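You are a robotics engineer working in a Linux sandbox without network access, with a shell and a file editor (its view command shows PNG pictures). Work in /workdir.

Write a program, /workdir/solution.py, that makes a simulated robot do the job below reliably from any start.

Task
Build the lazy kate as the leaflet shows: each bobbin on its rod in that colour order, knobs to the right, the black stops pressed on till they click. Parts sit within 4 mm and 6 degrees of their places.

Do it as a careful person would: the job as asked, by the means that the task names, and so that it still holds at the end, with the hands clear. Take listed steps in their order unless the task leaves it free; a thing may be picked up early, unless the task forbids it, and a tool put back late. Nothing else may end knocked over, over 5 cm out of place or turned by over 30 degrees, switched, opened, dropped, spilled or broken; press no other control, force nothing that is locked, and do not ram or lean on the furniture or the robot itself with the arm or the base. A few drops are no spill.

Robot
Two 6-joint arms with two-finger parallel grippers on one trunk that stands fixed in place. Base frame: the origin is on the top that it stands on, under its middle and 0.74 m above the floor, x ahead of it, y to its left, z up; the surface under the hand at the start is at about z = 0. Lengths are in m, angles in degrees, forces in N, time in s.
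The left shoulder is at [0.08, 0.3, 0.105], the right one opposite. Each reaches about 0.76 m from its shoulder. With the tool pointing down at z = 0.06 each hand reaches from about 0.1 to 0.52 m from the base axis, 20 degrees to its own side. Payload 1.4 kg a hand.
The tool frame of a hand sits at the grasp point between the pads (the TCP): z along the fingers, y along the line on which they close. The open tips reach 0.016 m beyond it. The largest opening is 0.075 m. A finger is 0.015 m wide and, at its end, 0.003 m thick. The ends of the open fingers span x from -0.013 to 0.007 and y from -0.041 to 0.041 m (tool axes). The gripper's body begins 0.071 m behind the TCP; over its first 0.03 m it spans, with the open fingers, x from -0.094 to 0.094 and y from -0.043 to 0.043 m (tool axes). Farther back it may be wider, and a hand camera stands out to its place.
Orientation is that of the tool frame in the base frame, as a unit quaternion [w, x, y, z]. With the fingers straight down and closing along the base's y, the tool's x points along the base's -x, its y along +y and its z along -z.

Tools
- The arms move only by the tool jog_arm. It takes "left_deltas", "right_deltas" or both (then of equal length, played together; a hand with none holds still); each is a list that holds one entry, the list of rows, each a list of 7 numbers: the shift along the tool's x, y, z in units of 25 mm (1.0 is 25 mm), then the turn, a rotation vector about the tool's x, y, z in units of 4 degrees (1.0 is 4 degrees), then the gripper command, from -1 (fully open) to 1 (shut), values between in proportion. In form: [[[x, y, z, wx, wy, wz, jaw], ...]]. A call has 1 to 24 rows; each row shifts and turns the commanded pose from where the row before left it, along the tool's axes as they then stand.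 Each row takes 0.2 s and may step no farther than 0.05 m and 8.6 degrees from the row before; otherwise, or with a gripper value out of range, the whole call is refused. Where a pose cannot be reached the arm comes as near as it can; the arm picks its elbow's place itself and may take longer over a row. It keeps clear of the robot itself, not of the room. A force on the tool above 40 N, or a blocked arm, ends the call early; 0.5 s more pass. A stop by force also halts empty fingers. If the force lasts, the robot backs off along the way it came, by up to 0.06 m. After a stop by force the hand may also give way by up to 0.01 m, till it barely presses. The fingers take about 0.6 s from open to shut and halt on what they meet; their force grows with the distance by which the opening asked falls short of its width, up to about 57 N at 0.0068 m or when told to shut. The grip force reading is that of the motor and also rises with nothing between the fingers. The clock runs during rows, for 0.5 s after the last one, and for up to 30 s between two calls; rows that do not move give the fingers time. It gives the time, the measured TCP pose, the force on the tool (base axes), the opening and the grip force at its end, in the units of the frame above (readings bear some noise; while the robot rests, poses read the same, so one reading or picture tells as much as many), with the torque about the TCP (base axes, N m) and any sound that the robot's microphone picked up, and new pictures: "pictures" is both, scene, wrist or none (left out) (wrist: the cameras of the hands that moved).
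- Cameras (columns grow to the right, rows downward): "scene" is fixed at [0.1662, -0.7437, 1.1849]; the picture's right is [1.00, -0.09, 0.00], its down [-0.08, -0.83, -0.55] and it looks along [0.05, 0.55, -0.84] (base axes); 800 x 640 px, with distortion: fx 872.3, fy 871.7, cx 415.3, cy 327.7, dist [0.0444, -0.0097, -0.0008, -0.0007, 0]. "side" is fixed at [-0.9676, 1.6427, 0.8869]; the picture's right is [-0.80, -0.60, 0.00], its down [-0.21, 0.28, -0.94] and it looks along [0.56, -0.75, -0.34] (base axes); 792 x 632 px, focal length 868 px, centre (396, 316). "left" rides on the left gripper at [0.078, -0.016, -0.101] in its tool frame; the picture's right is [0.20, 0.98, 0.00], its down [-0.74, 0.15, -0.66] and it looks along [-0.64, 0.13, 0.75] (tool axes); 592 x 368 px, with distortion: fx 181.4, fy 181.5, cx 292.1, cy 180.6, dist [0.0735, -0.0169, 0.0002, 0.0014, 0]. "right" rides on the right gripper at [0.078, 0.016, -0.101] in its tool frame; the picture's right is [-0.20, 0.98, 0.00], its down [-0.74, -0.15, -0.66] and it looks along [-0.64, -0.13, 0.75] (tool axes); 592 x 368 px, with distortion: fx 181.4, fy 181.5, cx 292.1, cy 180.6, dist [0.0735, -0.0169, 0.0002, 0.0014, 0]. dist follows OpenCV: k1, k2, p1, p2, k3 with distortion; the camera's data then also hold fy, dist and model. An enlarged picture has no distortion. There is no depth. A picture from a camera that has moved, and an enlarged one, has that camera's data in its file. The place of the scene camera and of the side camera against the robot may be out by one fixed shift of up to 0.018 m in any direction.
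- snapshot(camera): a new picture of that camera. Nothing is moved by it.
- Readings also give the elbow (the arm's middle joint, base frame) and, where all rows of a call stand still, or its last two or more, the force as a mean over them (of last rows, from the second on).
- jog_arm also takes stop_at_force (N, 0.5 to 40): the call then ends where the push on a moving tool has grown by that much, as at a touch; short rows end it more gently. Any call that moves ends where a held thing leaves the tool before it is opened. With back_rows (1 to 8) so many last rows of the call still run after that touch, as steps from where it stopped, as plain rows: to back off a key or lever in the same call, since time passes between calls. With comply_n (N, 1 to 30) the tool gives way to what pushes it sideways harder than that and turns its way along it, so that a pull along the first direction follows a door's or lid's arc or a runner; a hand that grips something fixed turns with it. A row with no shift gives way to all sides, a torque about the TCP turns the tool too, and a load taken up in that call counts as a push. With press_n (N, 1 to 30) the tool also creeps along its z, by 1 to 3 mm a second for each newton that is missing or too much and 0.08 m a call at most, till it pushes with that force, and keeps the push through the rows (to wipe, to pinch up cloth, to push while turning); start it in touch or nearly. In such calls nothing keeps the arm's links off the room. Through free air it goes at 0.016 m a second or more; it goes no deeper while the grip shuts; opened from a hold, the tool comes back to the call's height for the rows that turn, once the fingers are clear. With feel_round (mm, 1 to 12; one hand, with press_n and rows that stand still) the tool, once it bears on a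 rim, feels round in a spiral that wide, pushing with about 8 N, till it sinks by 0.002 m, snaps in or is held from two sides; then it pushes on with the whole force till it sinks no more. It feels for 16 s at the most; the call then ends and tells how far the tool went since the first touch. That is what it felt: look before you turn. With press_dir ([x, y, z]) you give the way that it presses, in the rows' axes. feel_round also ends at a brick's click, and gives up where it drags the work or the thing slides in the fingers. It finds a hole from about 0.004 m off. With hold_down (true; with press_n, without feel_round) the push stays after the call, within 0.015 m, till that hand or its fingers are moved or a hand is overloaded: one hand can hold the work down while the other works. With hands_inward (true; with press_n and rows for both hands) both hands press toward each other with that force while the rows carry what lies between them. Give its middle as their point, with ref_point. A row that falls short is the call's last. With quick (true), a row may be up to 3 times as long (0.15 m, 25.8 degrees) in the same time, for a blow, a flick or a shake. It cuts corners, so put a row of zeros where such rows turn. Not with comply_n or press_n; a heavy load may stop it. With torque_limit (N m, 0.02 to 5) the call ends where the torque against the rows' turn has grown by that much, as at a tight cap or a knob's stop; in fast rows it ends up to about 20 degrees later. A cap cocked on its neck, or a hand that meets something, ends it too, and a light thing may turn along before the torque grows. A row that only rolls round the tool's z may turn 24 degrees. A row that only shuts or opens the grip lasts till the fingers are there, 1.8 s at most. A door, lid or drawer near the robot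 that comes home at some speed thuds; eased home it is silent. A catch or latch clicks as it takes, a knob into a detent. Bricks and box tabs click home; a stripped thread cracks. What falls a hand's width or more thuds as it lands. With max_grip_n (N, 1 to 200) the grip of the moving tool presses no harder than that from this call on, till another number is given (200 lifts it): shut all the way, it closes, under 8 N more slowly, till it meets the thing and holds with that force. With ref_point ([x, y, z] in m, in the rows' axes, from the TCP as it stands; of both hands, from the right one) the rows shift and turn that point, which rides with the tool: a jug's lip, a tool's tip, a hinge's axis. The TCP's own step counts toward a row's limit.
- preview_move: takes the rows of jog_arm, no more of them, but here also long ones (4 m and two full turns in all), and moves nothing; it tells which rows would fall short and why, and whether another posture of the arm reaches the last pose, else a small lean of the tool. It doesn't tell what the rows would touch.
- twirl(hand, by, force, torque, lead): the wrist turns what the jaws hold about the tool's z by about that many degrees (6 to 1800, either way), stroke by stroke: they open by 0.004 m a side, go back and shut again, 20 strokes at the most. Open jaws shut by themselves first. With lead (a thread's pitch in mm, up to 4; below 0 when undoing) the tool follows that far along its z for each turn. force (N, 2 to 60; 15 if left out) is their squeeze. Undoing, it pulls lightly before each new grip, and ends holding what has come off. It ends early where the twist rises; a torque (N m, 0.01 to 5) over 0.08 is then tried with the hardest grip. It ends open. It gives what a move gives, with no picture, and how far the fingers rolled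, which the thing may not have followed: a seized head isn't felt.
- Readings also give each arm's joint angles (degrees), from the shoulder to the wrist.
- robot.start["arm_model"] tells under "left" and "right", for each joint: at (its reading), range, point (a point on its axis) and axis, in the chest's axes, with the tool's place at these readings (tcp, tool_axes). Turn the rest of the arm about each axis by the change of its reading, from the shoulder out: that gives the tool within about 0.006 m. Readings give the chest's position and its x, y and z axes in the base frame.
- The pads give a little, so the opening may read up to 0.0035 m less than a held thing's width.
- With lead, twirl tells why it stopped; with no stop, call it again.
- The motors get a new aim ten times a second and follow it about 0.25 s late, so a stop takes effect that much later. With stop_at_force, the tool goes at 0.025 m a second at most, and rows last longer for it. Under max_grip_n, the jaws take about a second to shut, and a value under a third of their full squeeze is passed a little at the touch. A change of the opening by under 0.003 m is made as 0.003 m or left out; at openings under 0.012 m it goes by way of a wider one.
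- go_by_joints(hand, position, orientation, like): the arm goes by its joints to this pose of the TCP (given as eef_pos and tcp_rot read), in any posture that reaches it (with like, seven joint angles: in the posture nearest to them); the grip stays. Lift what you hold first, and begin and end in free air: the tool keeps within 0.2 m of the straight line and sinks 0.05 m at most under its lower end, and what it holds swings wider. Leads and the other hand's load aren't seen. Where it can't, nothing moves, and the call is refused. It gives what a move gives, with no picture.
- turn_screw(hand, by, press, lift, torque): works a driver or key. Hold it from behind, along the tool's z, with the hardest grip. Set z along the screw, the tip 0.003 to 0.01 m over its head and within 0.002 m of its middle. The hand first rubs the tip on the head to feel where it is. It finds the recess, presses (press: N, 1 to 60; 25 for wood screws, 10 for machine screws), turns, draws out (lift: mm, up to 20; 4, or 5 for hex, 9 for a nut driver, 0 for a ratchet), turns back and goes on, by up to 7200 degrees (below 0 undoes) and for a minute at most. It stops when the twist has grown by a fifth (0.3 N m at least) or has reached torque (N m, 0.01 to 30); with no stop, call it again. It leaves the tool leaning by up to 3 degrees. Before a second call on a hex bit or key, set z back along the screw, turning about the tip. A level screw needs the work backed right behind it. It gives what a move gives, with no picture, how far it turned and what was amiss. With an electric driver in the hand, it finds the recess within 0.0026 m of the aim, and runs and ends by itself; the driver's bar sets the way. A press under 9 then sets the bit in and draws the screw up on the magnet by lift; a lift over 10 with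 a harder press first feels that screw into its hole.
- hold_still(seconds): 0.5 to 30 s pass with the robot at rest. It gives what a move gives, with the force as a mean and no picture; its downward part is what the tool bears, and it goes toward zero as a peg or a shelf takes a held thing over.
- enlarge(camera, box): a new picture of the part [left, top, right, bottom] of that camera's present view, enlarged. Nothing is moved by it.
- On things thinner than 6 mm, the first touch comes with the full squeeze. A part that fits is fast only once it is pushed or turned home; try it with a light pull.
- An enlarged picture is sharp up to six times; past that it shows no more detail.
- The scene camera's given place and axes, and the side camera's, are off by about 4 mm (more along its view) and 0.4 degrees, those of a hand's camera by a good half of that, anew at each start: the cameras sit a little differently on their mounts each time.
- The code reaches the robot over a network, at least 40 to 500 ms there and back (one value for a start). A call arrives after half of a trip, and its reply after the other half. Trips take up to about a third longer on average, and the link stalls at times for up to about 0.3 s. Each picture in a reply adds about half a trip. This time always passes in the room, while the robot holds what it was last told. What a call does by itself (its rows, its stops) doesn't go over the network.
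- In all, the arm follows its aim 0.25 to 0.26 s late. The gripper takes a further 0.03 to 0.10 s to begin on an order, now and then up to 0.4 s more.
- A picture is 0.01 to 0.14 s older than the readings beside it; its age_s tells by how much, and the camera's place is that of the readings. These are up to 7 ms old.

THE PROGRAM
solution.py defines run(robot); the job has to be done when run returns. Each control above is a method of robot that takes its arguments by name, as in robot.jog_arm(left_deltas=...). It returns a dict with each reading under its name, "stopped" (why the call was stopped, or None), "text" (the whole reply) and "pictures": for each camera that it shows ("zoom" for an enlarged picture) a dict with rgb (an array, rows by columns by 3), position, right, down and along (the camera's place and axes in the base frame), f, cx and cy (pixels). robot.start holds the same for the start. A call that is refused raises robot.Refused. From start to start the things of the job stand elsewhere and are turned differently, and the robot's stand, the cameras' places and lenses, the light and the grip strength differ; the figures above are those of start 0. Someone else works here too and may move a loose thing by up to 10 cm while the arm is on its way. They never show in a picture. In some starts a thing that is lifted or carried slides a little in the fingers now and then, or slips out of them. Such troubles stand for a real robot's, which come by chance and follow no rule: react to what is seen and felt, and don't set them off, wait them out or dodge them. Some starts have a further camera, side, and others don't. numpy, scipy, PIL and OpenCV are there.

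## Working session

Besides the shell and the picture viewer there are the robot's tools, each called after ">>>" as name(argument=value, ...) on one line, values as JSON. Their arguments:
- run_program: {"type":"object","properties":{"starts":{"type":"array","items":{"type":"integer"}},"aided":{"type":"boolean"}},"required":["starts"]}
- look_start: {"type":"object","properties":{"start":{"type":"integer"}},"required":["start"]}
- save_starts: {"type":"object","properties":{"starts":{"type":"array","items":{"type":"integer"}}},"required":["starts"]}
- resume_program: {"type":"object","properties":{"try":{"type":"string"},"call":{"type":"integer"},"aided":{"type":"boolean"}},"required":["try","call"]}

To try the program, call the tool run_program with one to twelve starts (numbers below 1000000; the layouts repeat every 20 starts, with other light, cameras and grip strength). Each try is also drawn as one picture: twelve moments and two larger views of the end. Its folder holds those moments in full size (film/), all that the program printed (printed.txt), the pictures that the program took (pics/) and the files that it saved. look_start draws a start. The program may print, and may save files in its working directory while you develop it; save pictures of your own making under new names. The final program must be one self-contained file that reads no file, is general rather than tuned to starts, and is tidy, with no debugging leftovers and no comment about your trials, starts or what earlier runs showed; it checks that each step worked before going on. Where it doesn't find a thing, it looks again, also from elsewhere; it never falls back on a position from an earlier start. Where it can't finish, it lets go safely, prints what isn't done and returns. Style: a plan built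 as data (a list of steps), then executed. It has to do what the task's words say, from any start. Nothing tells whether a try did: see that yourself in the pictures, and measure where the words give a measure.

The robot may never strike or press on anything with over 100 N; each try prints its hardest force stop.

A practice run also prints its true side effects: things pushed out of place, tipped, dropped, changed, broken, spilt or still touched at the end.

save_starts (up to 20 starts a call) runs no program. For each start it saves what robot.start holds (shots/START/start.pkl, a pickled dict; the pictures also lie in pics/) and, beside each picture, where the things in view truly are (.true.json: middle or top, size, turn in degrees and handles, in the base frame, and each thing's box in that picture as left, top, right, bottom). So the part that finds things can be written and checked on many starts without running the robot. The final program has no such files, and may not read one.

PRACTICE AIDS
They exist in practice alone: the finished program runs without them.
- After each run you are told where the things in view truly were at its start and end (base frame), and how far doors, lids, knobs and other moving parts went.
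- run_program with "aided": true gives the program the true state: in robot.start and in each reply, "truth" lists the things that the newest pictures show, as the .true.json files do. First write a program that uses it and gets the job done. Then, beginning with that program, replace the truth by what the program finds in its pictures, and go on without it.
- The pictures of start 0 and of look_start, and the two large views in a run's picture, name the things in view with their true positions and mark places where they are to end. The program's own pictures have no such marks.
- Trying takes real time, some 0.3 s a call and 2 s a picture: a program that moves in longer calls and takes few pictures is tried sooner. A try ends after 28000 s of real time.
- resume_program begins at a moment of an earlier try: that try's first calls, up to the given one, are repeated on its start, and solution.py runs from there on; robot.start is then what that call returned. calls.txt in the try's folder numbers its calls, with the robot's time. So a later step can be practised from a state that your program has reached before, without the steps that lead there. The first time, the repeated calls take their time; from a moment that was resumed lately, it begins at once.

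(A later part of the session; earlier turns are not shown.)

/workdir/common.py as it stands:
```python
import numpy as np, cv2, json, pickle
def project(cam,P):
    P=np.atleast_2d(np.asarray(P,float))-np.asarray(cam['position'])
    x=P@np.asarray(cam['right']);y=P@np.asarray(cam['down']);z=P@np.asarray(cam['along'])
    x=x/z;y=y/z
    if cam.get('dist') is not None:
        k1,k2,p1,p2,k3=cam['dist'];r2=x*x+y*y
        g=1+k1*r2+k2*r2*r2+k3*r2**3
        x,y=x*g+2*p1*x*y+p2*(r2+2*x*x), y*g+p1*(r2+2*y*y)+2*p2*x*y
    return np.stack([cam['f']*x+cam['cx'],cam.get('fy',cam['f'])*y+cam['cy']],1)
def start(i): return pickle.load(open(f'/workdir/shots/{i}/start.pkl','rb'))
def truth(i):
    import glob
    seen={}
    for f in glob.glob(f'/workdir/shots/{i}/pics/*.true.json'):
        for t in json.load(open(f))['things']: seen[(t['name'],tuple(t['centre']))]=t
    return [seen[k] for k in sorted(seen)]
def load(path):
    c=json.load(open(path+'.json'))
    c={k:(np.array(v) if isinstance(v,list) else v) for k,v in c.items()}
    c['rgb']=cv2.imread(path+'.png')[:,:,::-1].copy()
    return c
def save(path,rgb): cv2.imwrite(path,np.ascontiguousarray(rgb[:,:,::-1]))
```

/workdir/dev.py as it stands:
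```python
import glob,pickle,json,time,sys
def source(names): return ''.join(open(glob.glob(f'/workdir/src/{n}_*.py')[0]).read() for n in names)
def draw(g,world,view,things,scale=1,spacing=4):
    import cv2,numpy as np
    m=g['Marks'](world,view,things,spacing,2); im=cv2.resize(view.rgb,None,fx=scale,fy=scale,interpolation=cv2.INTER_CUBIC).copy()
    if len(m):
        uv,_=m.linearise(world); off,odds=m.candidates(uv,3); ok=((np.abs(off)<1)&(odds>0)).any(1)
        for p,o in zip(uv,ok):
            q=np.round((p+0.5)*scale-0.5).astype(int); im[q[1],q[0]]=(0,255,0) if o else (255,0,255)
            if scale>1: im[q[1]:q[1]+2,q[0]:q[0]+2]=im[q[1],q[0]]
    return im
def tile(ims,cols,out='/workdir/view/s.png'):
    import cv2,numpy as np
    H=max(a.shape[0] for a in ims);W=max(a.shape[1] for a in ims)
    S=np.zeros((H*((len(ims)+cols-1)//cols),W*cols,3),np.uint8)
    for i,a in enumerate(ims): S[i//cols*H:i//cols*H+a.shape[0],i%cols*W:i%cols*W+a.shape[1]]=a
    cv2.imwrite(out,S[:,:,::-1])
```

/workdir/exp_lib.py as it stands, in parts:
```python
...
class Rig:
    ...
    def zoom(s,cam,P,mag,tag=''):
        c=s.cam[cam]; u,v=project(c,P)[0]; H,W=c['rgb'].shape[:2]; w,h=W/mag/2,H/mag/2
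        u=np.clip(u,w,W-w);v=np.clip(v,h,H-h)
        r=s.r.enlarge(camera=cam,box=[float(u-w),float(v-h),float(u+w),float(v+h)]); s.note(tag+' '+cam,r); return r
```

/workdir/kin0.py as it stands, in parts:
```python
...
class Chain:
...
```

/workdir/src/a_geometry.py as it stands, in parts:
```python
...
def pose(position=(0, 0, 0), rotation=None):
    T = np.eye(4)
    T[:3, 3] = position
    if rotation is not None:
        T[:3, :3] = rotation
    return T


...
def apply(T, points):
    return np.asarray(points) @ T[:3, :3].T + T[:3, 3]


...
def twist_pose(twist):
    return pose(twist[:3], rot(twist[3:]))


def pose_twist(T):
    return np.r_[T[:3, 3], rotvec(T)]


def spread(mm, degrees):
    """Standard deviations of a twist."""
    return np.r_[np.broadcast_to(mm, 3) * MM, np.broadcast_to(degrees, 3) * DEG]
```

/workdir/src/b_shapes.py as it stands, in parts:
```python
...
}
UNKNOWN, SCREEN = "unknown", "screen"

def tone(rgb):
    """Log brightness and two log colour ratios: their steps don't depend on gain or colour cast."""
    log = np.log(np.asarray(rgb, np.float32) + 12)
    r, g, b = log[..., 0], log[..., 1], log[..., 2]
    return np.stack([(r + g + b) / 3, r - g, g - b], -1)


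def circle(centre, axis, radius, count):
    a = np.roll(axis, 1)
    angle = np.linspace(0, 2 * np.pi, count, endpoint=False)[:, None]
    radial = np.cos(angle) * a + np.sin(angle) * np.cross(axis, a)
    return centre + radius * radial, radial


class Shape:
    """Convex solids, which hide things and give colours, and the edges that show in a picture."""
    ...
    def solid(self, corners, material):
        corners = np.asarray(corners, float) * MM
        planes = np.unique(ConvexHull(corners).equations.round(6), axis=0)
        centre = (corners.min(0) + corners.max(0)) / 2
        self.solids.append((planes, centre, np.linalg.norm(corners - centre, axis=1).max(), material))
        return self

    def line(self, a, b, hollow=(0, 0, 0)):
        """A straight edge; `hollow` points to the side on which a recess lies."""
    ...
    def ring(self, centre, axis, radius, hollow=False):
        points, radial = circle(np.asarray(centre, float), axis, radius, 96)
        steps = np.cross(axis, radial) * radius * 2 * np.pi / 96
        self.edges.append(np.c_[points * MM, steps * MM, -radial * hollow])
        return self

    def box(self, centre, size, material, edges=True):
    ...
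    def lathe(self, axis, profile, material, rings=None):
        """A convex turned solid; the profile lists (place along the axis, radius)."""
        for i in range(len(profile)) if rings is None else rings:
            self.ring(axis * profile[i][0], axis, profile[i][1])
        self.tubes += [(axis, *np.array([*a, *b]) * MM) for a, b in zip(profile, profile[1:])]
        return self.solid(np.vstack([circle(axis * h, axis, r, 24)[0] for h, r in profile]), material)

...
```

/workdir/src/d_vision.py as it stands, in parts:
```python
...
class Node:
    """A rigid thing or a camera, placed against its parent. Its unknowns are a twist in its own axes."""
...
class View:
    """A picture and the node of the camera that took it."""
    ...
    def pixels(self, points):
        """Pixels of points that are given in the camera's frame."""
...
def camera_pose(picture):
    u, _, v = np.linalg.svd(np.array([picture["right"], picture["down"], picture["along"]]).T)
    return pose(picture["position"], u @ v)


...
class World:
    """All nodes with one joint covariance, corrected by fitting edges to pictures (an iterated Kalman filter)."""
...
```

View /workdir/view/s.png

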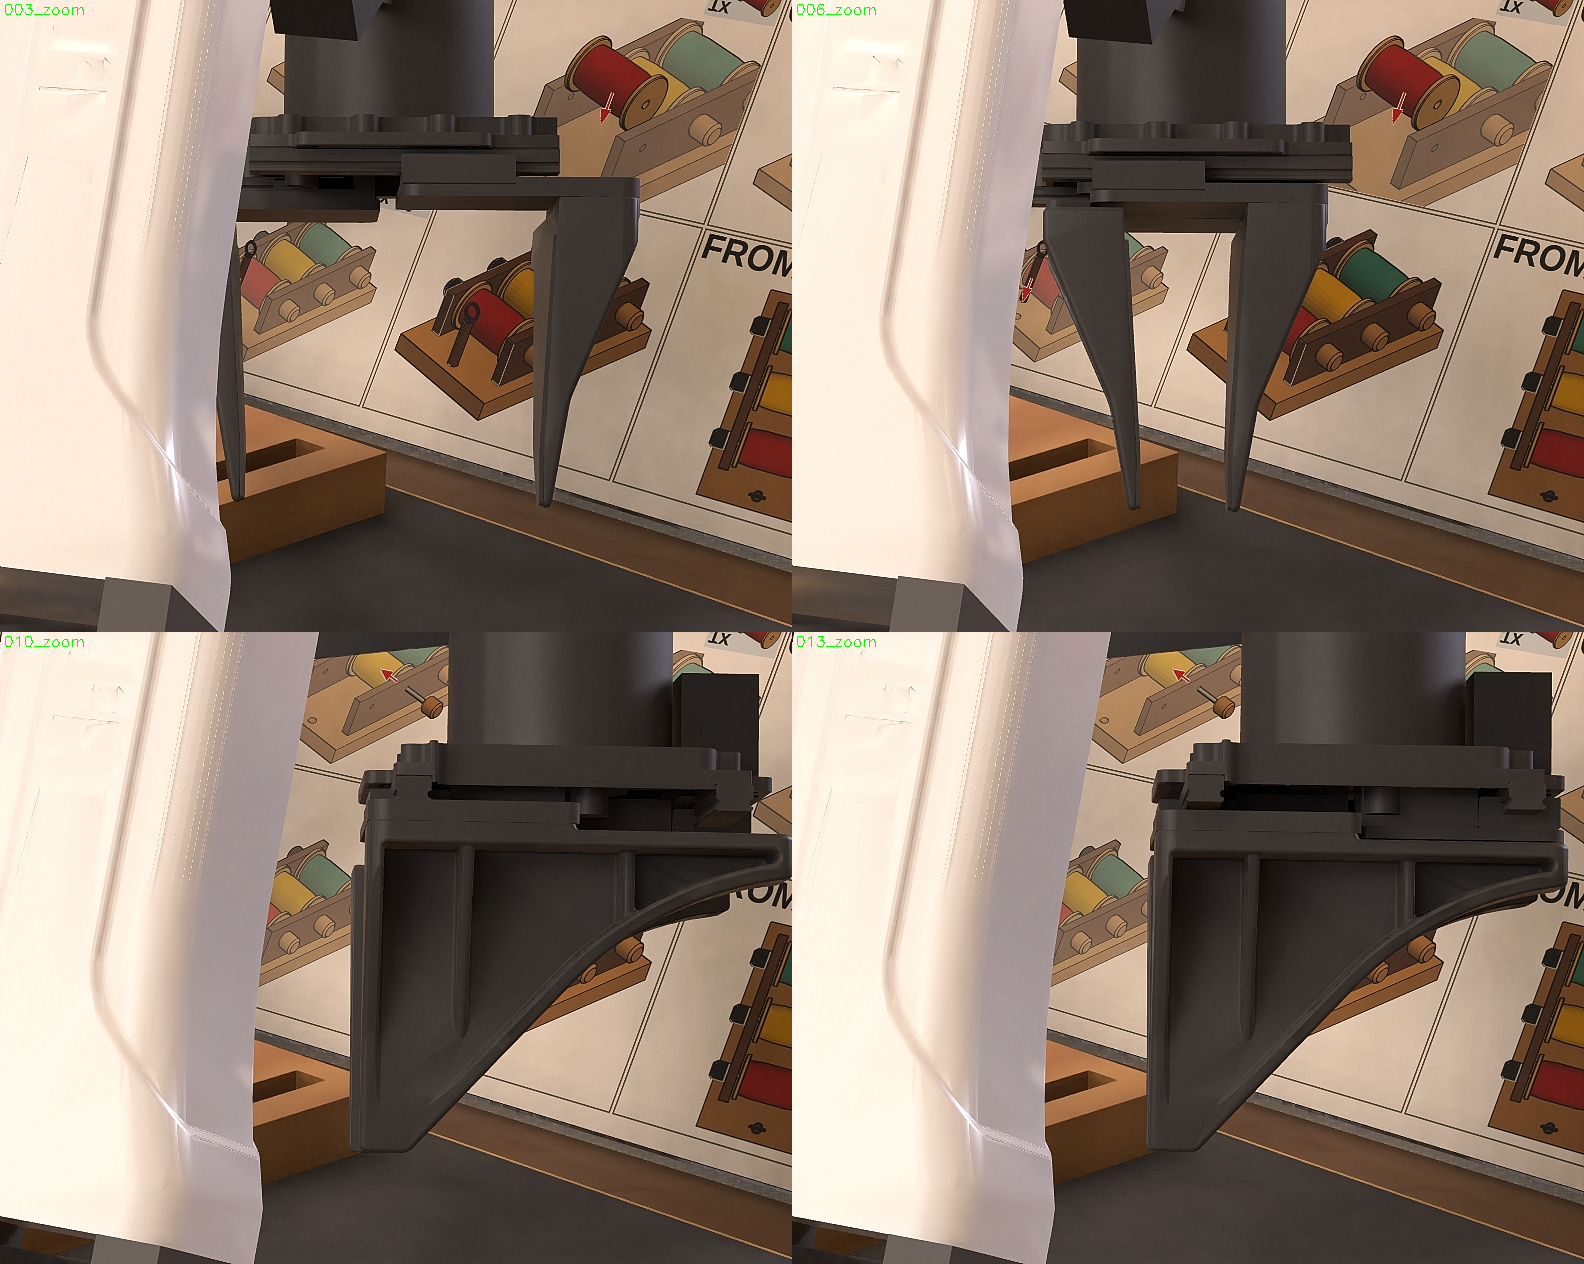

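```bash
cd /workdir; cat > t1.py <<'E'
from common import *; from kin0 import *
import glob
log=pickle.load(open('runs/005_start4/log.pkl','rb'))
zs=sorted(glob.glob('runs/005_start4/pics/*zoom.png')); k=0; ims=[]
for tag,r,pics,_ in log:
    if 'zoom' in pics:
        f=zs[k];k+=1
        if 'side' in tag and f[-12:-9] in('010','003'):
            c=load(f[:-4]); p=np.array(r['right_eef_pos']);R=Q(r['right_tcp_rot']); im=c['rgb']
            o=project(c,p)[0].astype(int)
            for i,col in enumerate([(255,0,0),(0,255,0),(0,0,255)]):
                cv2.line(im,tuple(o),tuple(project(c,p+0.03*R[:,i])[0].astype(int)),col,2)
            cv2.circle(im,tuple(project(c,p+R@[0.078,0.016,-0.101])[0].astype(int)),8,(255,0,255),2)
            ims.append(im)
save('view/s.png',np.hstack(ims))
ch=Chain(start(0),'right'); print(np.round((ch.point-ch.p)@ch.R*1000,1)); print(np.round(ch.axis@ch.R,2))
E
python3 t1.py
```

```text
[[ 3.400e+02 -4.500e+00  6.430e+01]
 [ 3.197e+02 -4.100e+00  2.350e+01]
 [ 2.069e+02 -2.000e+00 -2.152e+02]
 [-4.410e+01  3.000e-01 -2.404e+02]
 [-8.350e+01  4.000e-01 -1.664e+02]
 [-4.400e+01  0.000e+00 -1.311e+02]]
[[-0.01  0.   -1.  ]
 [ 0.01  1.    0.  ]
 [ 0.01  1.    0.  ]
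 [ 0.01  1.    0.  ]
 [ 1.   -0.01 -0.  ]
 [ 0.    0.    1.  ]]
```

View /workdir/view/s.png

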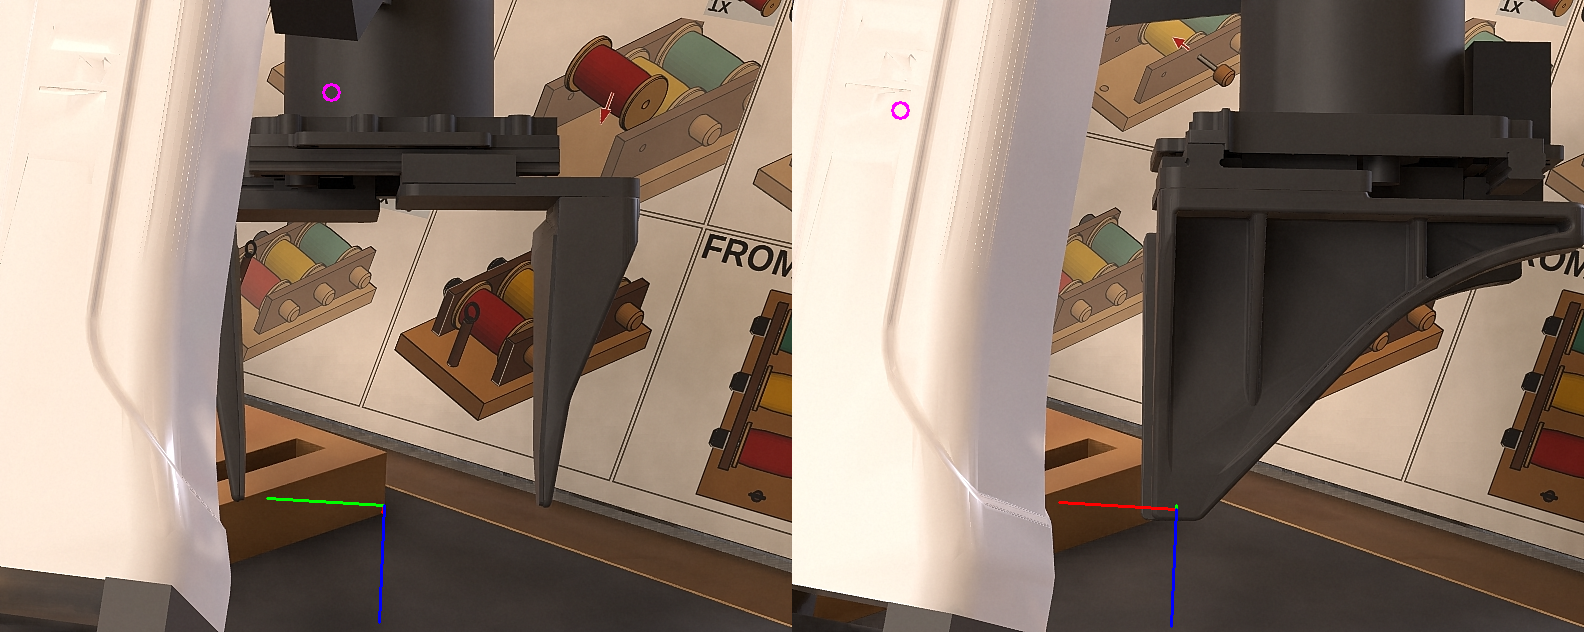

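```bash
cd /workdir; cat > src/c_parts.py <<'E'


# ---------------------------------------------------------------- the parts and the gripper

MAT_TOP = 8
SLOT_X, SLOT_Y, SLOT_FLOOR, POST_X = 12, 51, -2, -107
HOLE_PITCH, HOLE_Z = 68, 12
ROD_TIP = 141


def base_shape():
    shape = Shape().box((0, 0, -0.1), (248, 144, 19.8), "base").ring((POST_X, 0, 9.8), Z, 6.3, True)
    for y in (-SLOT_Y, SLOT_Y):
        for s in (-1, 1):
            shape.line((SLOT_X - 100.3, y + s * 6.3, 9.8), (SLOT_X + 100.3, y + s * 6.3, 9.8), -s * Y)
            shape.line((SLOT_X + s * 100.3, y - 6.3, 9.8), (SLOT_X + s * 100.3, y + 6.3, 9.8), -s * X)
    return shape


def board_shape():
    shape = Shape().box((0, 0, -0.1), (199.8, 12, 61.8), "board")
    for x in (-HOLE_PITCH, 0, HOLE_PITCH):
        for y in (-6, 6):
            shape.ring((x, y, HOLE_Z), Y, 3.4, True)
    return shape


def bobbin_shape(colour):
    shape = Shape().lathe(Y, [(-37.4, 20), (-22.5, 22), (22.5, 22), (37.4, 20)], colour, (0, 3))
    for s in (-1, 1):
        shape.lathe(Y, [(s * 37.4, 27), (s * 41.6, 27), (s * 42.6, 26)], "flange", (0, 2))
        shape.ring((0, s * 42.6, 0), Y, 4.1, True)
    return shape


def rod_shape():
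    """Its origin is the middle of the knob."""
    shape = Shape().lathe(Y, [(-12, 8), (-9, 11), (9, 11), (12, 9)], "knob")
    return shape.lathe(Y, [(12, 3), (ROD_TIP - 4.8, 3), (ROD_TIP, 0.4)], "steel", (0, 2))


def stop_shape():
    return Shape().lathe(Y, [(-9.6, 11), (5.6, 11), (9.6, 8)], "stop").ring((0, -9.6, 0), Y, 2.8, True)


def post_shape():
    """Its origin is the middle of the foot."""
    shape = Shape().lathe(Z, [(0, 5.9), (67.5, 5.9), (68.5, 4.9)], "post")
    shape.ring((0, 0, 78), X, 9.6).ring((0, 0, 78), X, 7.5)
    return shape.box((0, 0, 78), (2, 19, 19), AIR, False)


def tray_shape():
    """The mat with the cradles that the parts come in; its origin is on the table."""
    shape = Shape().box((2, 0, 5), (282, 851, 6), "mat", False).box((2, 0, 3.5), (290, 860, 7), "rail", False)

    def cradle(x, y, size):
        shape.box((x, y, MAT_TOP + size[2] / 2), size, "rail")

    for s in (-1, 1):
        shape.line((2 + s * 141, -420, MAT_TOP), (2 + s * 141, 420, MAT_TOP))
        shape.line((-135, s * 425.5, MAT_TOP), (139, s * 425.5, MAT_TOP))
        for x in (-87.8, 2.2, 92.2):
            cradle(x + s * 21, 165, (5.8, 92, 4.2))
        for x in (-97.8, -42.8, 12.2):
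            cradle(x + s * 10.5, 265, (3.8, 20, 2.2))
        for y in (335, 395):
            cradle(2, y + s * 10.4, (120, 7, 11.1))
    cradle(92, 265, (31.7, 31.7, 17.3))
    cradle(2, -261.7, (194, 8, 19.3))
    cradle(2, -377.8, (194, 8, 11.3))
    return shape


# Cross sections of a finger: height, reach towards the back, thickness. Its front is flat.
FINGER = [(16, -7, 3.2), (-10, -31, 8), (-38, -58, 20), (-47, -78, 23.5), (-53, -98, 23.5), (-65, -98, 23.5)]
FINGER_FRONT = 7


def gripper_shape(opening):
    shape = Shape()
    for s in (-1, 1):
        sections = [[(x, s * (opening / 2 + y), z) for x in (FINGER_FRONT, back) for y in (0, thick)]
                    for z, back, thick in FINGER]
        for lower, upper in zip(sections, sections[1:]):
            shape.solid(lower + upper, "finger")
        for lower, upper in zip(sections[:3], sections[1:]):
            for corner in (0, 1):
                shape.line(lower[corner], upper[corner])
        shape.line(*sections[0][:2])
    shape.box((-43, 0, -72), (108, 92, 28), SCREEN, False)
    shape.box((-44, 0, -140), (64, 64, 110), SCREEN, False)
    return shape.box((44, 0, -128), (100, 60, 36), SCREEN, False)
E
sed -i 's/^UNKNOWN, SCREEN = "unknown", "screen"/UNKNOWN, SCREEN, AIR = "unknown", "screen", "air"/' src/b_shapes.py
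cat > t2.py <<'E'
from dev import *; from common import *; from kin0 import Q
exec(source('abcd'))
log=pickle.load(open('runs/005_start4/log.pkl','rb'))
zs=sorted(glob.glob('runs/005_start4/pics/*zoom.png')); k=0; ims=[]
for tag,r,pics,_ in log:
    if 'zoom' in pics:
        f=zs[k];k+=1
        if f[-12:-9] in('015','018','025','027'):
            side=tag.strip(); c=load(f[:-4]); w=World(); T=pose(r[side+'_eef_pos'],Q(r[side+'_tcp_rot']))
            h=w.add(Node('h',T,gripper_shape(r[side+'_grip_width']*1000)),spread(0,0)); cam=w.add(Node('c',camera_pose(c)),spread(2,.25))
            v=View(c,cam); T0=cam.T; print(w.fit([v],[h]).values(), pose_twist(inv(T)@cam.T@inv(T0)@T)/spread(1,1), (inv(T)@cam.T)[:3,3]*1000)
            v.rgb=np.clip(v.rgb*1.8,0,255).astype(np.uint8)
            ims.append(draw(globals(),w,v,[h],2)[100:,:1184])
tile(ims,2)
E
python3 t2.py
```

```text
dict_values([(45.0, 107)]) [ 3.34799218 -5.63123623  1.52486928  0.03456591  0.16683431  0.09991301] [ 81.19224936 -21.45268595 -99.25376612]
dict_values([(67.0, 103)]) [-0.88403438 -0.30693375  3.08854004 -0.03751463 -0.15049227  0.03144312] [ 77.62578965 -16.41571589 -97.36624914]
dict_values([(58.0, 117)]) [ 2.75228724  0.93395956  4.500739   -0.00478146  0.03038133 -0.09049993] [ 80.1790392   17.08937368 -97.00428883]
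dict_values([(57.0, 100)]) [1.65727374 2.08280968 2.8597445  0.20786025 0.10389131 0.0152101 ] [ 79.08232622  18.58123115 -98.50091521]
```

View /workdir/view/s.png

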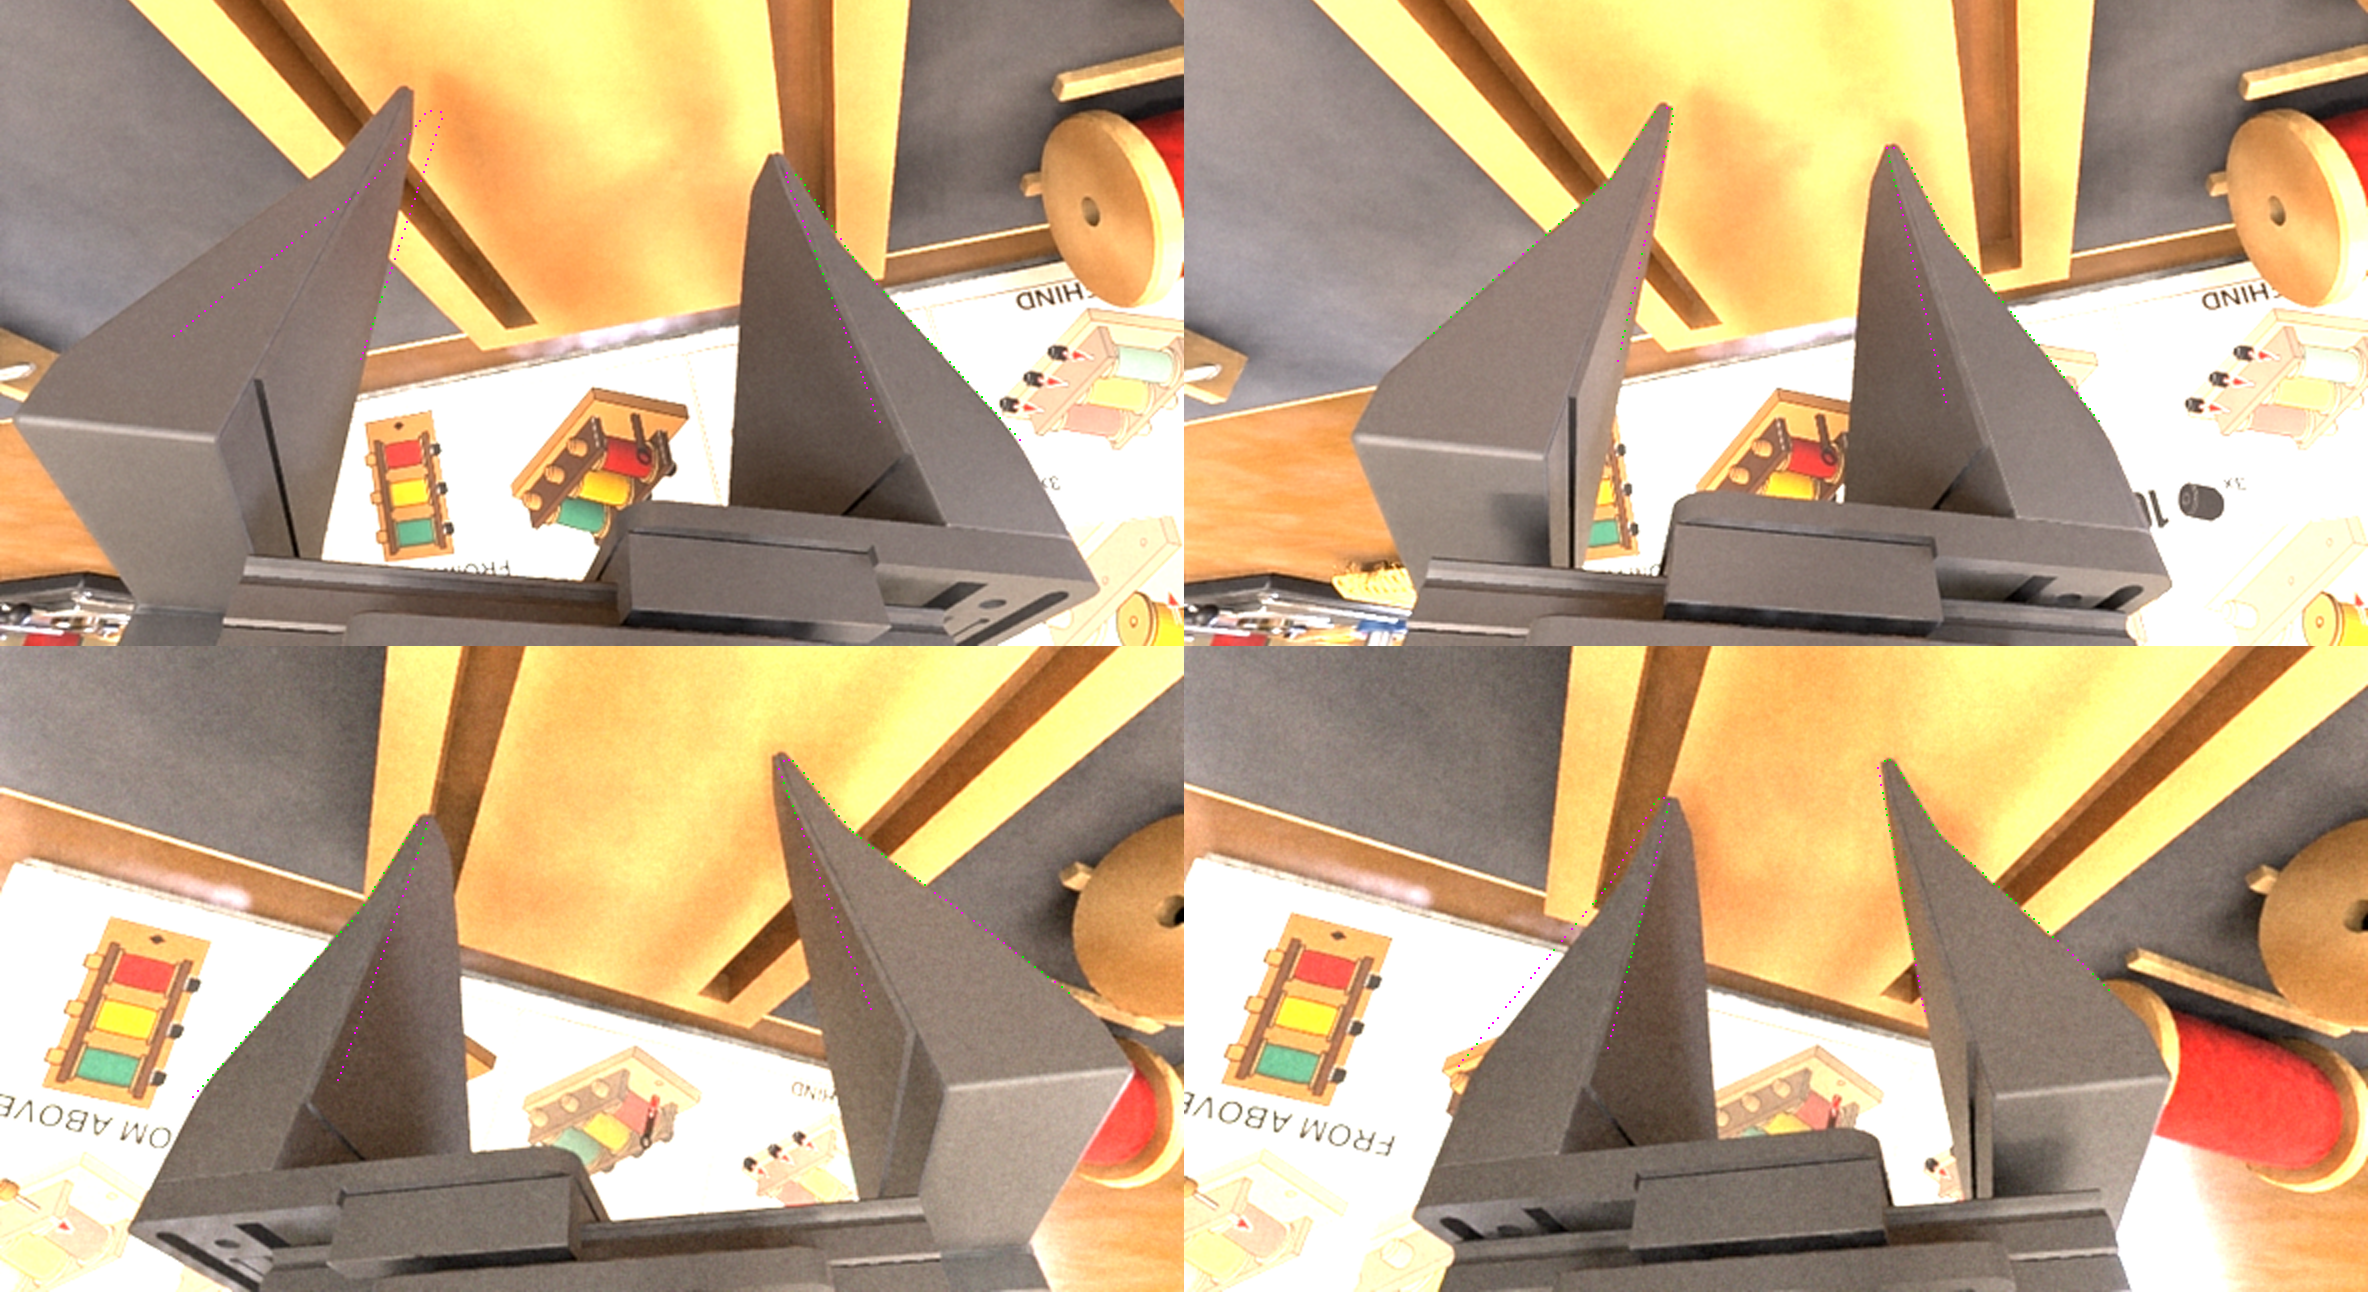

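```bash
cd /workdir; export OMP_NUM_THREADS=1 OPENBLAS_NUM_THREADS=1; cat > t3.py <<'E'
from dev import *; from common import *; from kin0 import Q
from scipy.optimize import least_squares
from scipy.spatial import cKDTree
exec(source('abcd'))
np.set_printoptions(precision=2,suppress=True,linewidth=200)
log=pickle.load(open('runs/005_start4/log.pkl','rb'))
zs=sorted(glob.glob('runs/005_start4/pics/*zoom.png')); k=0; data=[]
for tag,r,pics,_ in log:
    if 'zoom' in pics:
        f=zs[k];k+=1
        if int(f[-12:-9])>=15:
            side=tag.strip(); c=load(f[:-4]); T=pose(r[side+'_eef_pos'],Q(r[side+'_tcp_rot']))
            t=tone(cv2.GaussianBlur(c['rgb'].astype(np.float32),(0,0),0.7)); g=c['rgb'].astype(np.float32)[...,0]; g=cv2.GaussianBlur(g,(0,0),0.7)
            from skimage_free import contour
            data.append((side,inv(T)@camera_pose(c),View(c,None),r[side+'_grip_width']*1000,contour(g,t)))
def edges(p,w):
    z1,t0,t1,t2,b0,b1,b2,off=p[:8]; out=[]
    for s in(-1,1):
        y=w/2+off
        O=[(7,s*(y+t0),16),(7,s*(y+t1),z1),(7,s*(y+t2),-40)]; B=[(b0,s*y,16),(b1,s*y,-10),(b2,s*y,-35)]
        out.append((O,B,[(7,s*y,16),(7,s*y,-30)]))
    return out
def pts(L): 
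    L=np.array(L,float); return np.vstack([a+np.linspace(0,1,20,endpoint=False)[:,None]*(b-a) for a,b in zip(L,L[1:])])
def proj(p,d):
    side,M,v,w,tree=d; o=p[8:14] if side=='left' else p[14:20]; C=inv(M@twist_pose(o*spread(1,1))); U=[]
    for s,(O,B,F) in zip((-1,1),edges(p,w)):
        inside=s*(inv(C)[1,3]*1000-s*w/2)<-1
        for L in [O]+([[(7,B[0][1],16)]+B] if inside else [F]): U.append(v.pixels(apply(C,pts(L)*MM)))
    return np.vstack(U)
def res(p):
    out=[]
    for d in data:
        U=proj(p,d); P,N,tree=d[4]; i=tree.query(U)[1]; dist=np.linalg.norm(U-P[i],axis=1); e=np.sum((U-P[i])*N[i],1); out.append(np.r_[np.where(dist<8,e,0),np.zeros(200-len(e))])
    return np.r_[np.concatenate(out),(p[:8]-p0[:8])/2,p[8:]/np.tile([2,2,2,.2,.2,.2],2)]
p0=np.r_[-9,3.2,7.5,20,-7,-31,-55,0,np.zeros(12)]; p=p0.copy()
for fs in(4,2,1,0.5): p=least_squares(res,p,loss='cauchy',f_scale=fs,diff_step=None).x; print(p[:8],p[8:14],p[14:],np.median(np.abs(res(p))))
for d in data[1::4]: print((d[1]@twist_pose((p[8:14] if d[0]=='left' else p[14:])*spread(1,1)))[:3,3]*1000)
ims=[]
for d in data:
    im=cv2.resize(np.clip(d[2].rgb*1.6,0,255).astype(np.uint8),None,fx=1.5,fy=1.5)
    for u in proj(p,d): 
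        q=((u+.5)*1.5).astype(int)
        if 0<=q[0]<im.shape[1]-1 and 0<=q[1]<im.shape[0]-1: im[q[1]:q[1]+2,q[0]:q[0]+2]=(0,255,0)
    ims.append(im[80:480])
tile(ims,2)
E
cat > skimage_free.py <<'E'
import numpy as np,cv2
from scipy.spatial import cKDTree
def contour(g,t):
    gx=cv2.Sobel(g,cv2.CV_32F,1,0)/8; gy=cv2.Sobel(g,cv2.CV_32F,0,1)/8; m=np.hypot(gx,gy)
    e=cv2.Canny(g.astype(np.uint8),60,120,L2gradient=True)>0; y,x=np.nonzero(e); N=np.c_[gx[y,x],gy[y,x]]/m[y,x,None]; P=np.c_[x,y].astype(np.float32)
    f=lambda im,U: cv2.remap(im,U[:,:1].astype(np.float32),U[:,1:].astype(np.float32),cv2.INTER_LINEAR)[:,0]
    a,b,c=f(m,P-N),f(m,P),f(m,P+N); P=P+N*np.clip(0.5*(a-c)/np.minimum(a-2*b+c,-1e-3),-1,1)[:,None]
    ok=f(t[...,1].copy(),P-3*N)<0.25
    return P[ok],N[ok],cKDTree(P[ok])
E
python3 t3.py
```

```text
[-14.28   2.44   6.6   15.7   -8.09 -29.27 -47.77   0.65] [-0.85  9.93  3.1   4.39  0.17  0.26] [ 0.12  8.5  -2.7   4.45  0.18 -0.42] 0.3320636858070569
[-14.14   2.52   6.75  15.98  -7.15 -28.27 -46.44   0.62] [-1.14  9.33  2.7   4.12  0.32  0.19] [ 0.28  7.56 -2.91  4.09  0.1  -0.33] 0.29978026943850467
[-13.65   2.52   6.9   16.52  -6.57 -27.18 -45.64   0.57] [-1.37  7.61  2.45  3.38  0.43  0.16] [ 0.35  5.56 -3.19  3.23  0.06 -0.27] 0.2729665208803561
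[-12.5    2.61   7.11  17.58  -6.06 -26.32 -45.36   0.39] [-1.29  4.58  2.77  2.17  0.4   0.15] [ 0.38  2.33 -2.71  2.    0.05 -0.2 ] 0.2132734052941324
[  72.81  -16.27 -101.6 ]
[  77.56   16.49 -104.85]
```

View /workdir/view/s.png

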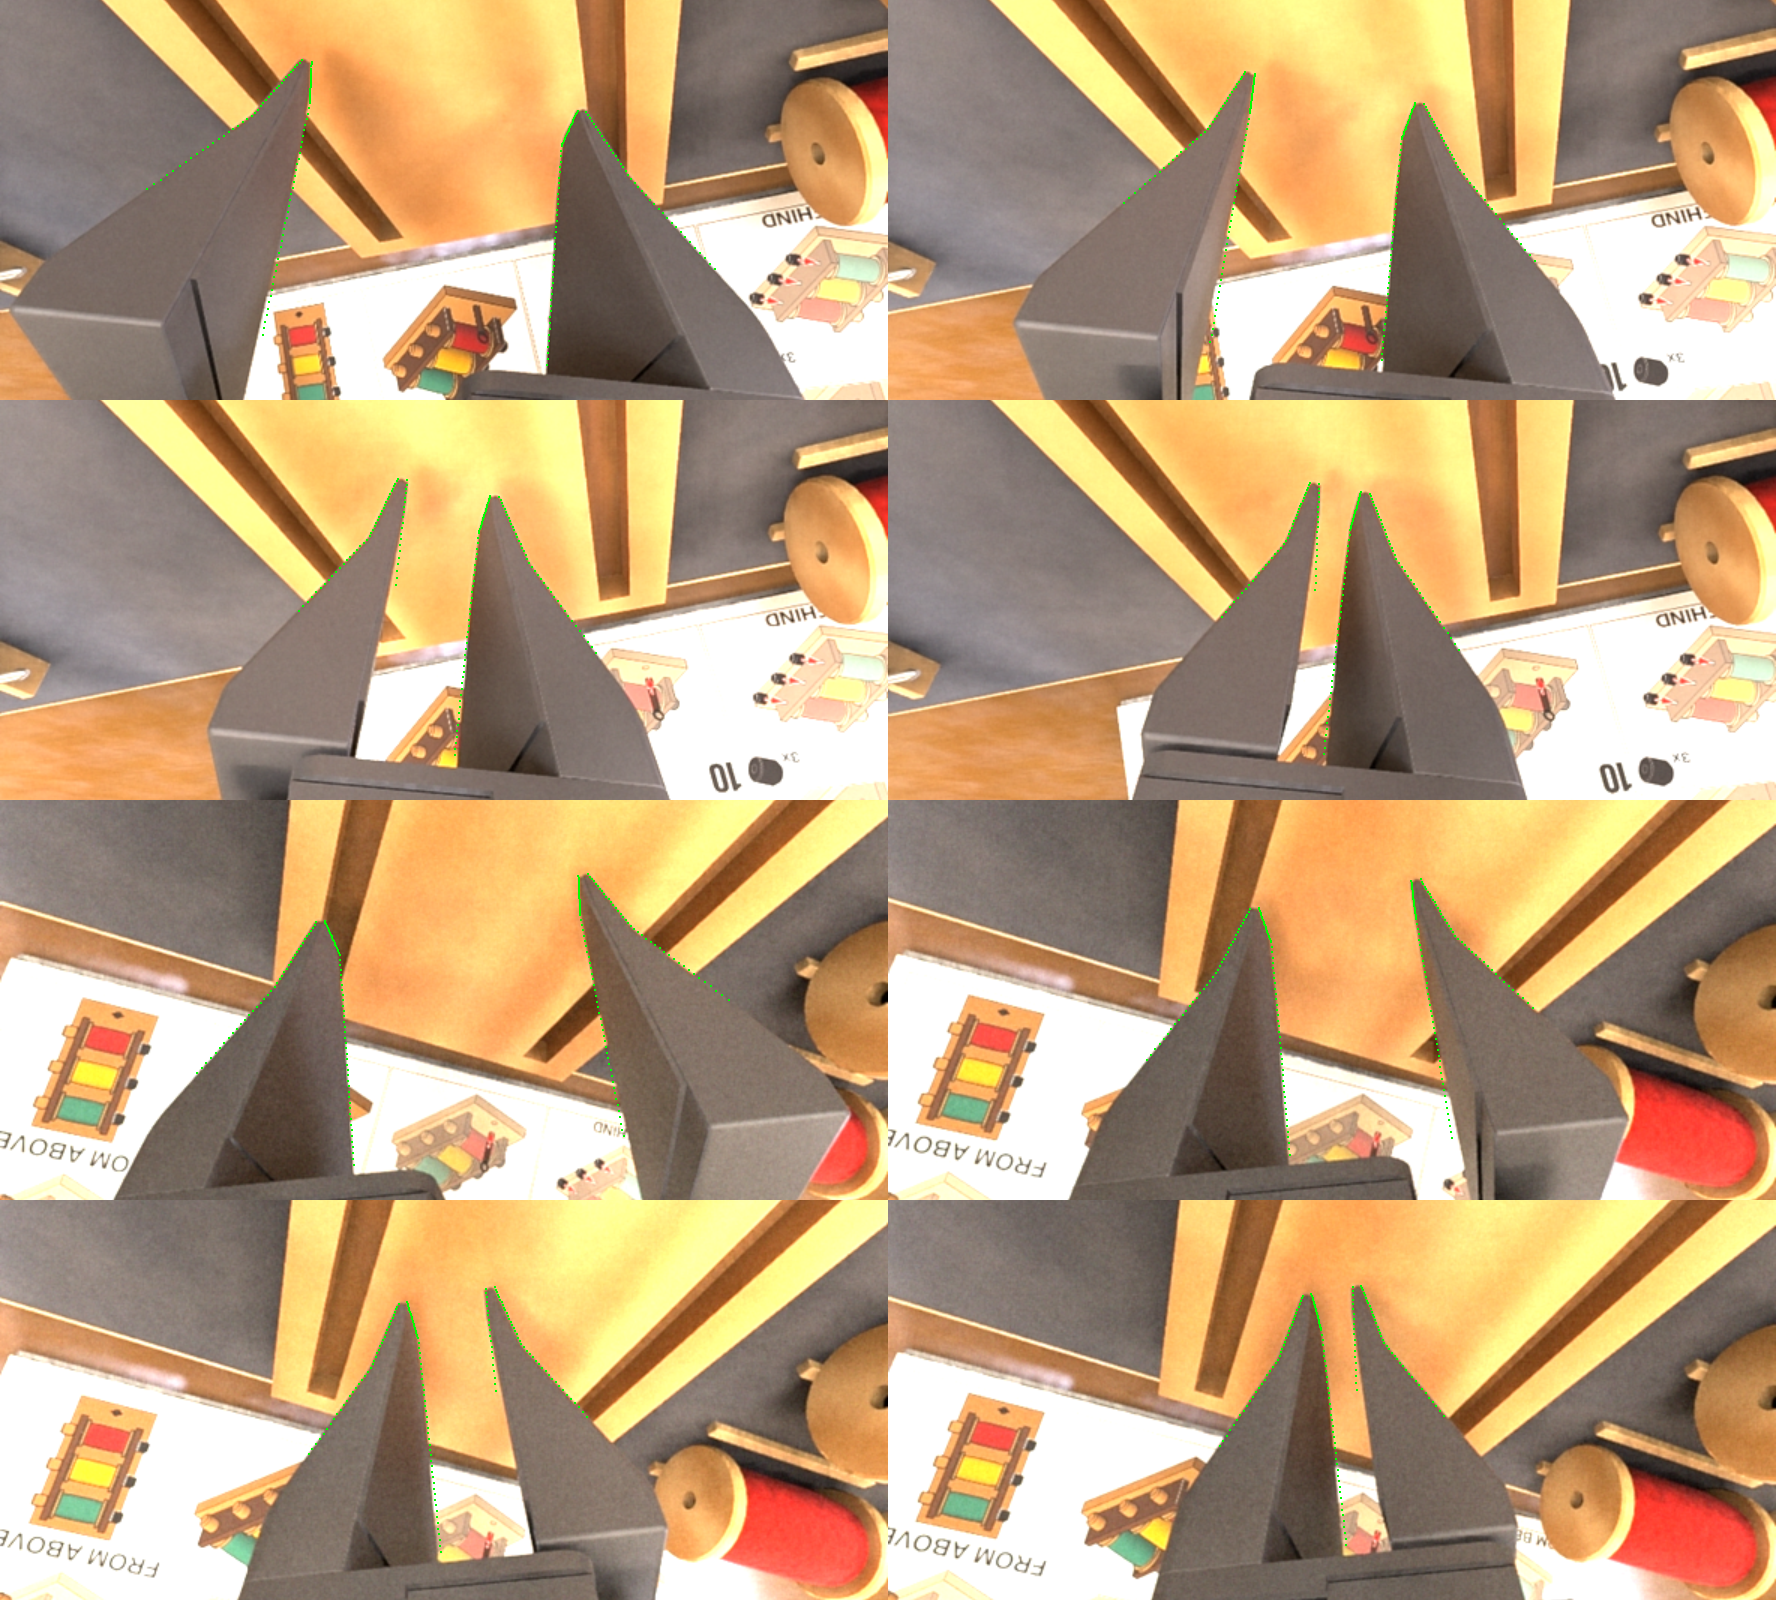

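```bash
cd /workdir; export OMP_NUM_THREADS=1 OPENBLAS_NUM_THREADS=1; python3 - <<'E'
s=open('t3.py').read()
s=s.replace("z1,t0,t1,t2,b0,b1,b2,off=p[:8]; out=[]","z1,t0,t1,t2,b0,b1,b2,off=p[:8]; tap,fx=p[20:22]; out=[]; Yz=lambda z: tap*(16-z)/50; Xz=lambda z: 7+fx*(16-z)/50")
s=s.replace("O=[(7,s*(y+t0),16),(7,s*(y+t1),z1),(7,s*(y+t2),-40)]; B=[(b0,s*y,16),(b1,s*y,-10),(b2,s*y,-35)]","O=[(7,s*(y+t0),16),(Xz(z1),s*(y+t1),z1),(Xz(-40),s*(y+t2),-40)]; B=[(b0,s*y,16),(b1,s*(y+Yz(-10)),-10),(b2,s*(y+Yz(-35)),-35)]")
s=s.replace("[(7,s*y,16),(7,s*y,-30)]","[(7,s*y,16),(Xz(-30),s*(y+Yz(-30)),-30)]")
s=s.replace("p[8:]/np.tile([2,2,2,.2,.2,.2],2)]","p[8:20]/np.tile([1.5,1.5,1.5,.05,.05,.05],2),p[20:]/2]").replace("np.zeros(12)]","np.zeros(14)]").replace("else p[14:])","else p[14:20])")
open('t3.py','w').write(s)
E
python3 t3.py; python3 cal4.py 2>&1 | grep -A1 "start4\|mode 1" | head -30
```

```text
[ -9.42   2.93   7.01  18.71  -5.5  -29.39 -49.02   0.03] [-0.47 -0.89  3.28 -0.03  0.03 -0.01] [ 0.15 -3.13 -1.92 -0.05  0.13  0.01  1.9   1.04] 0.24535270125103598
[-10.16   2.95   7.26  18.94  -5.3  -28.93 -48.08   0.04] [-0.54 -0.88  3.21  0.01  0.07  0.01] [ 0.19 -3.1  -1.91  0.01  0.11  0.03  1.79  0.89] 0.20093994926610345
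[-10.57   2.99   7.48  19.25  -5.19 -28.69 -48.03   0.02] [-0.92 -1.02  3.37  0.01  0.24  0.01] [ 0.24 -3.23 -1.77  0.01  0.08  0.02  1.82  0.69] 0.17970340122955775
[-10.58   2.98   7.48  19.24  -5.19 -28.68 -48.03   0.03] [-0.93 -1.04  3.38  0.01  0.25  0.02] [ 0.24 -3.25 -1.76  0.    0.08  0.02  1.83  0.67] 0.17549543576683954
[ 76.63 -16.7  -97.44]
[  81.1    17.07 -100.47]
004_start4 left mount [  78.11  -16.1  -100.52  -34.35  -27.96   74.67] [0.18 0.2  0.2  0.06 0.05 0.05]
  fk-vs-read [-0.01 -0.26  0.07  0.03 -0.01 -0.  ] [0.19 0.2  0.22 0.07 0.07 0.07]
--
  mode 1 rms [0.47 0.35 0.51 0.15 0.13 0.16] dq [ 0.07  0.07 -0.77 -2.44 -1.19 -0.21] mount [-0.14 -1.35  4.03 -0.05  0.1   0.11]
       base [-6.7   0.14 -1.33  0.24 -0.9   0.35] sag [-0.    0.05  0.16  0.58  0.3   0.29] fr [0. 0. 0. 0. 0. 0.]
--
004_start4 right mount [  77.66   16.07 -101.25  -29.48  -36.23   96.78] [0.22 0.35 0.18 0.05 0.05 0.04]
  fk-vs-read [ 0.15 -0.    0.05 -0.02  0.01  0.02] [0.2  0.21 0.21 0.04 0.06 0.05]
--
  mode 1 rms [0.78 0.9  0.78 0.24 0.18 0.19] dq [ 0.09  0.92  0.    2.28  2.33 -1.25] mount [ 0.43 -1.5  -2.45  0.41  0.13  0.06]
       base [ 8.48  2.39 -3.34  0.04 -0.63  0.47] sag [-0.   -0.07 -0.01  1.23  1.6   0.96] fr [0. 0. 0. 0. 0. 0.]
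--
  mode 1 rms [0.44 0.45 0.36 0.13 0.13 0.11] dq [ 0.61  0.17  0.77 -3.3   0.48  1.21] mount [-1.25 -1.04 -0.    0.31 -0.07 -0.03]
       base [-10.44  -0.92  -0.52   0.03  -0.66   0.54] sag [-0.    0.   -0.16  0.59 -0.07 -0.03] fr [0. 0. 0. 0. 0. 0.]
--
  mode 1 rms [0.59 1.04 0.87 0.26 0.16 0.22] dq [-1.26  1.36 -2.35  1.49 -2.32 -2.43] mount [-0.7  -1.54 -0.35  0.59  0.03  0.  ]
       base [ 7.06  0.31 -3.35 -0.11 -0.97  0.37] sag [-0.   -0.09  0.48  1.09  1.16  0.95] fr [0. 0. 0. 0. 0. 0.]
```

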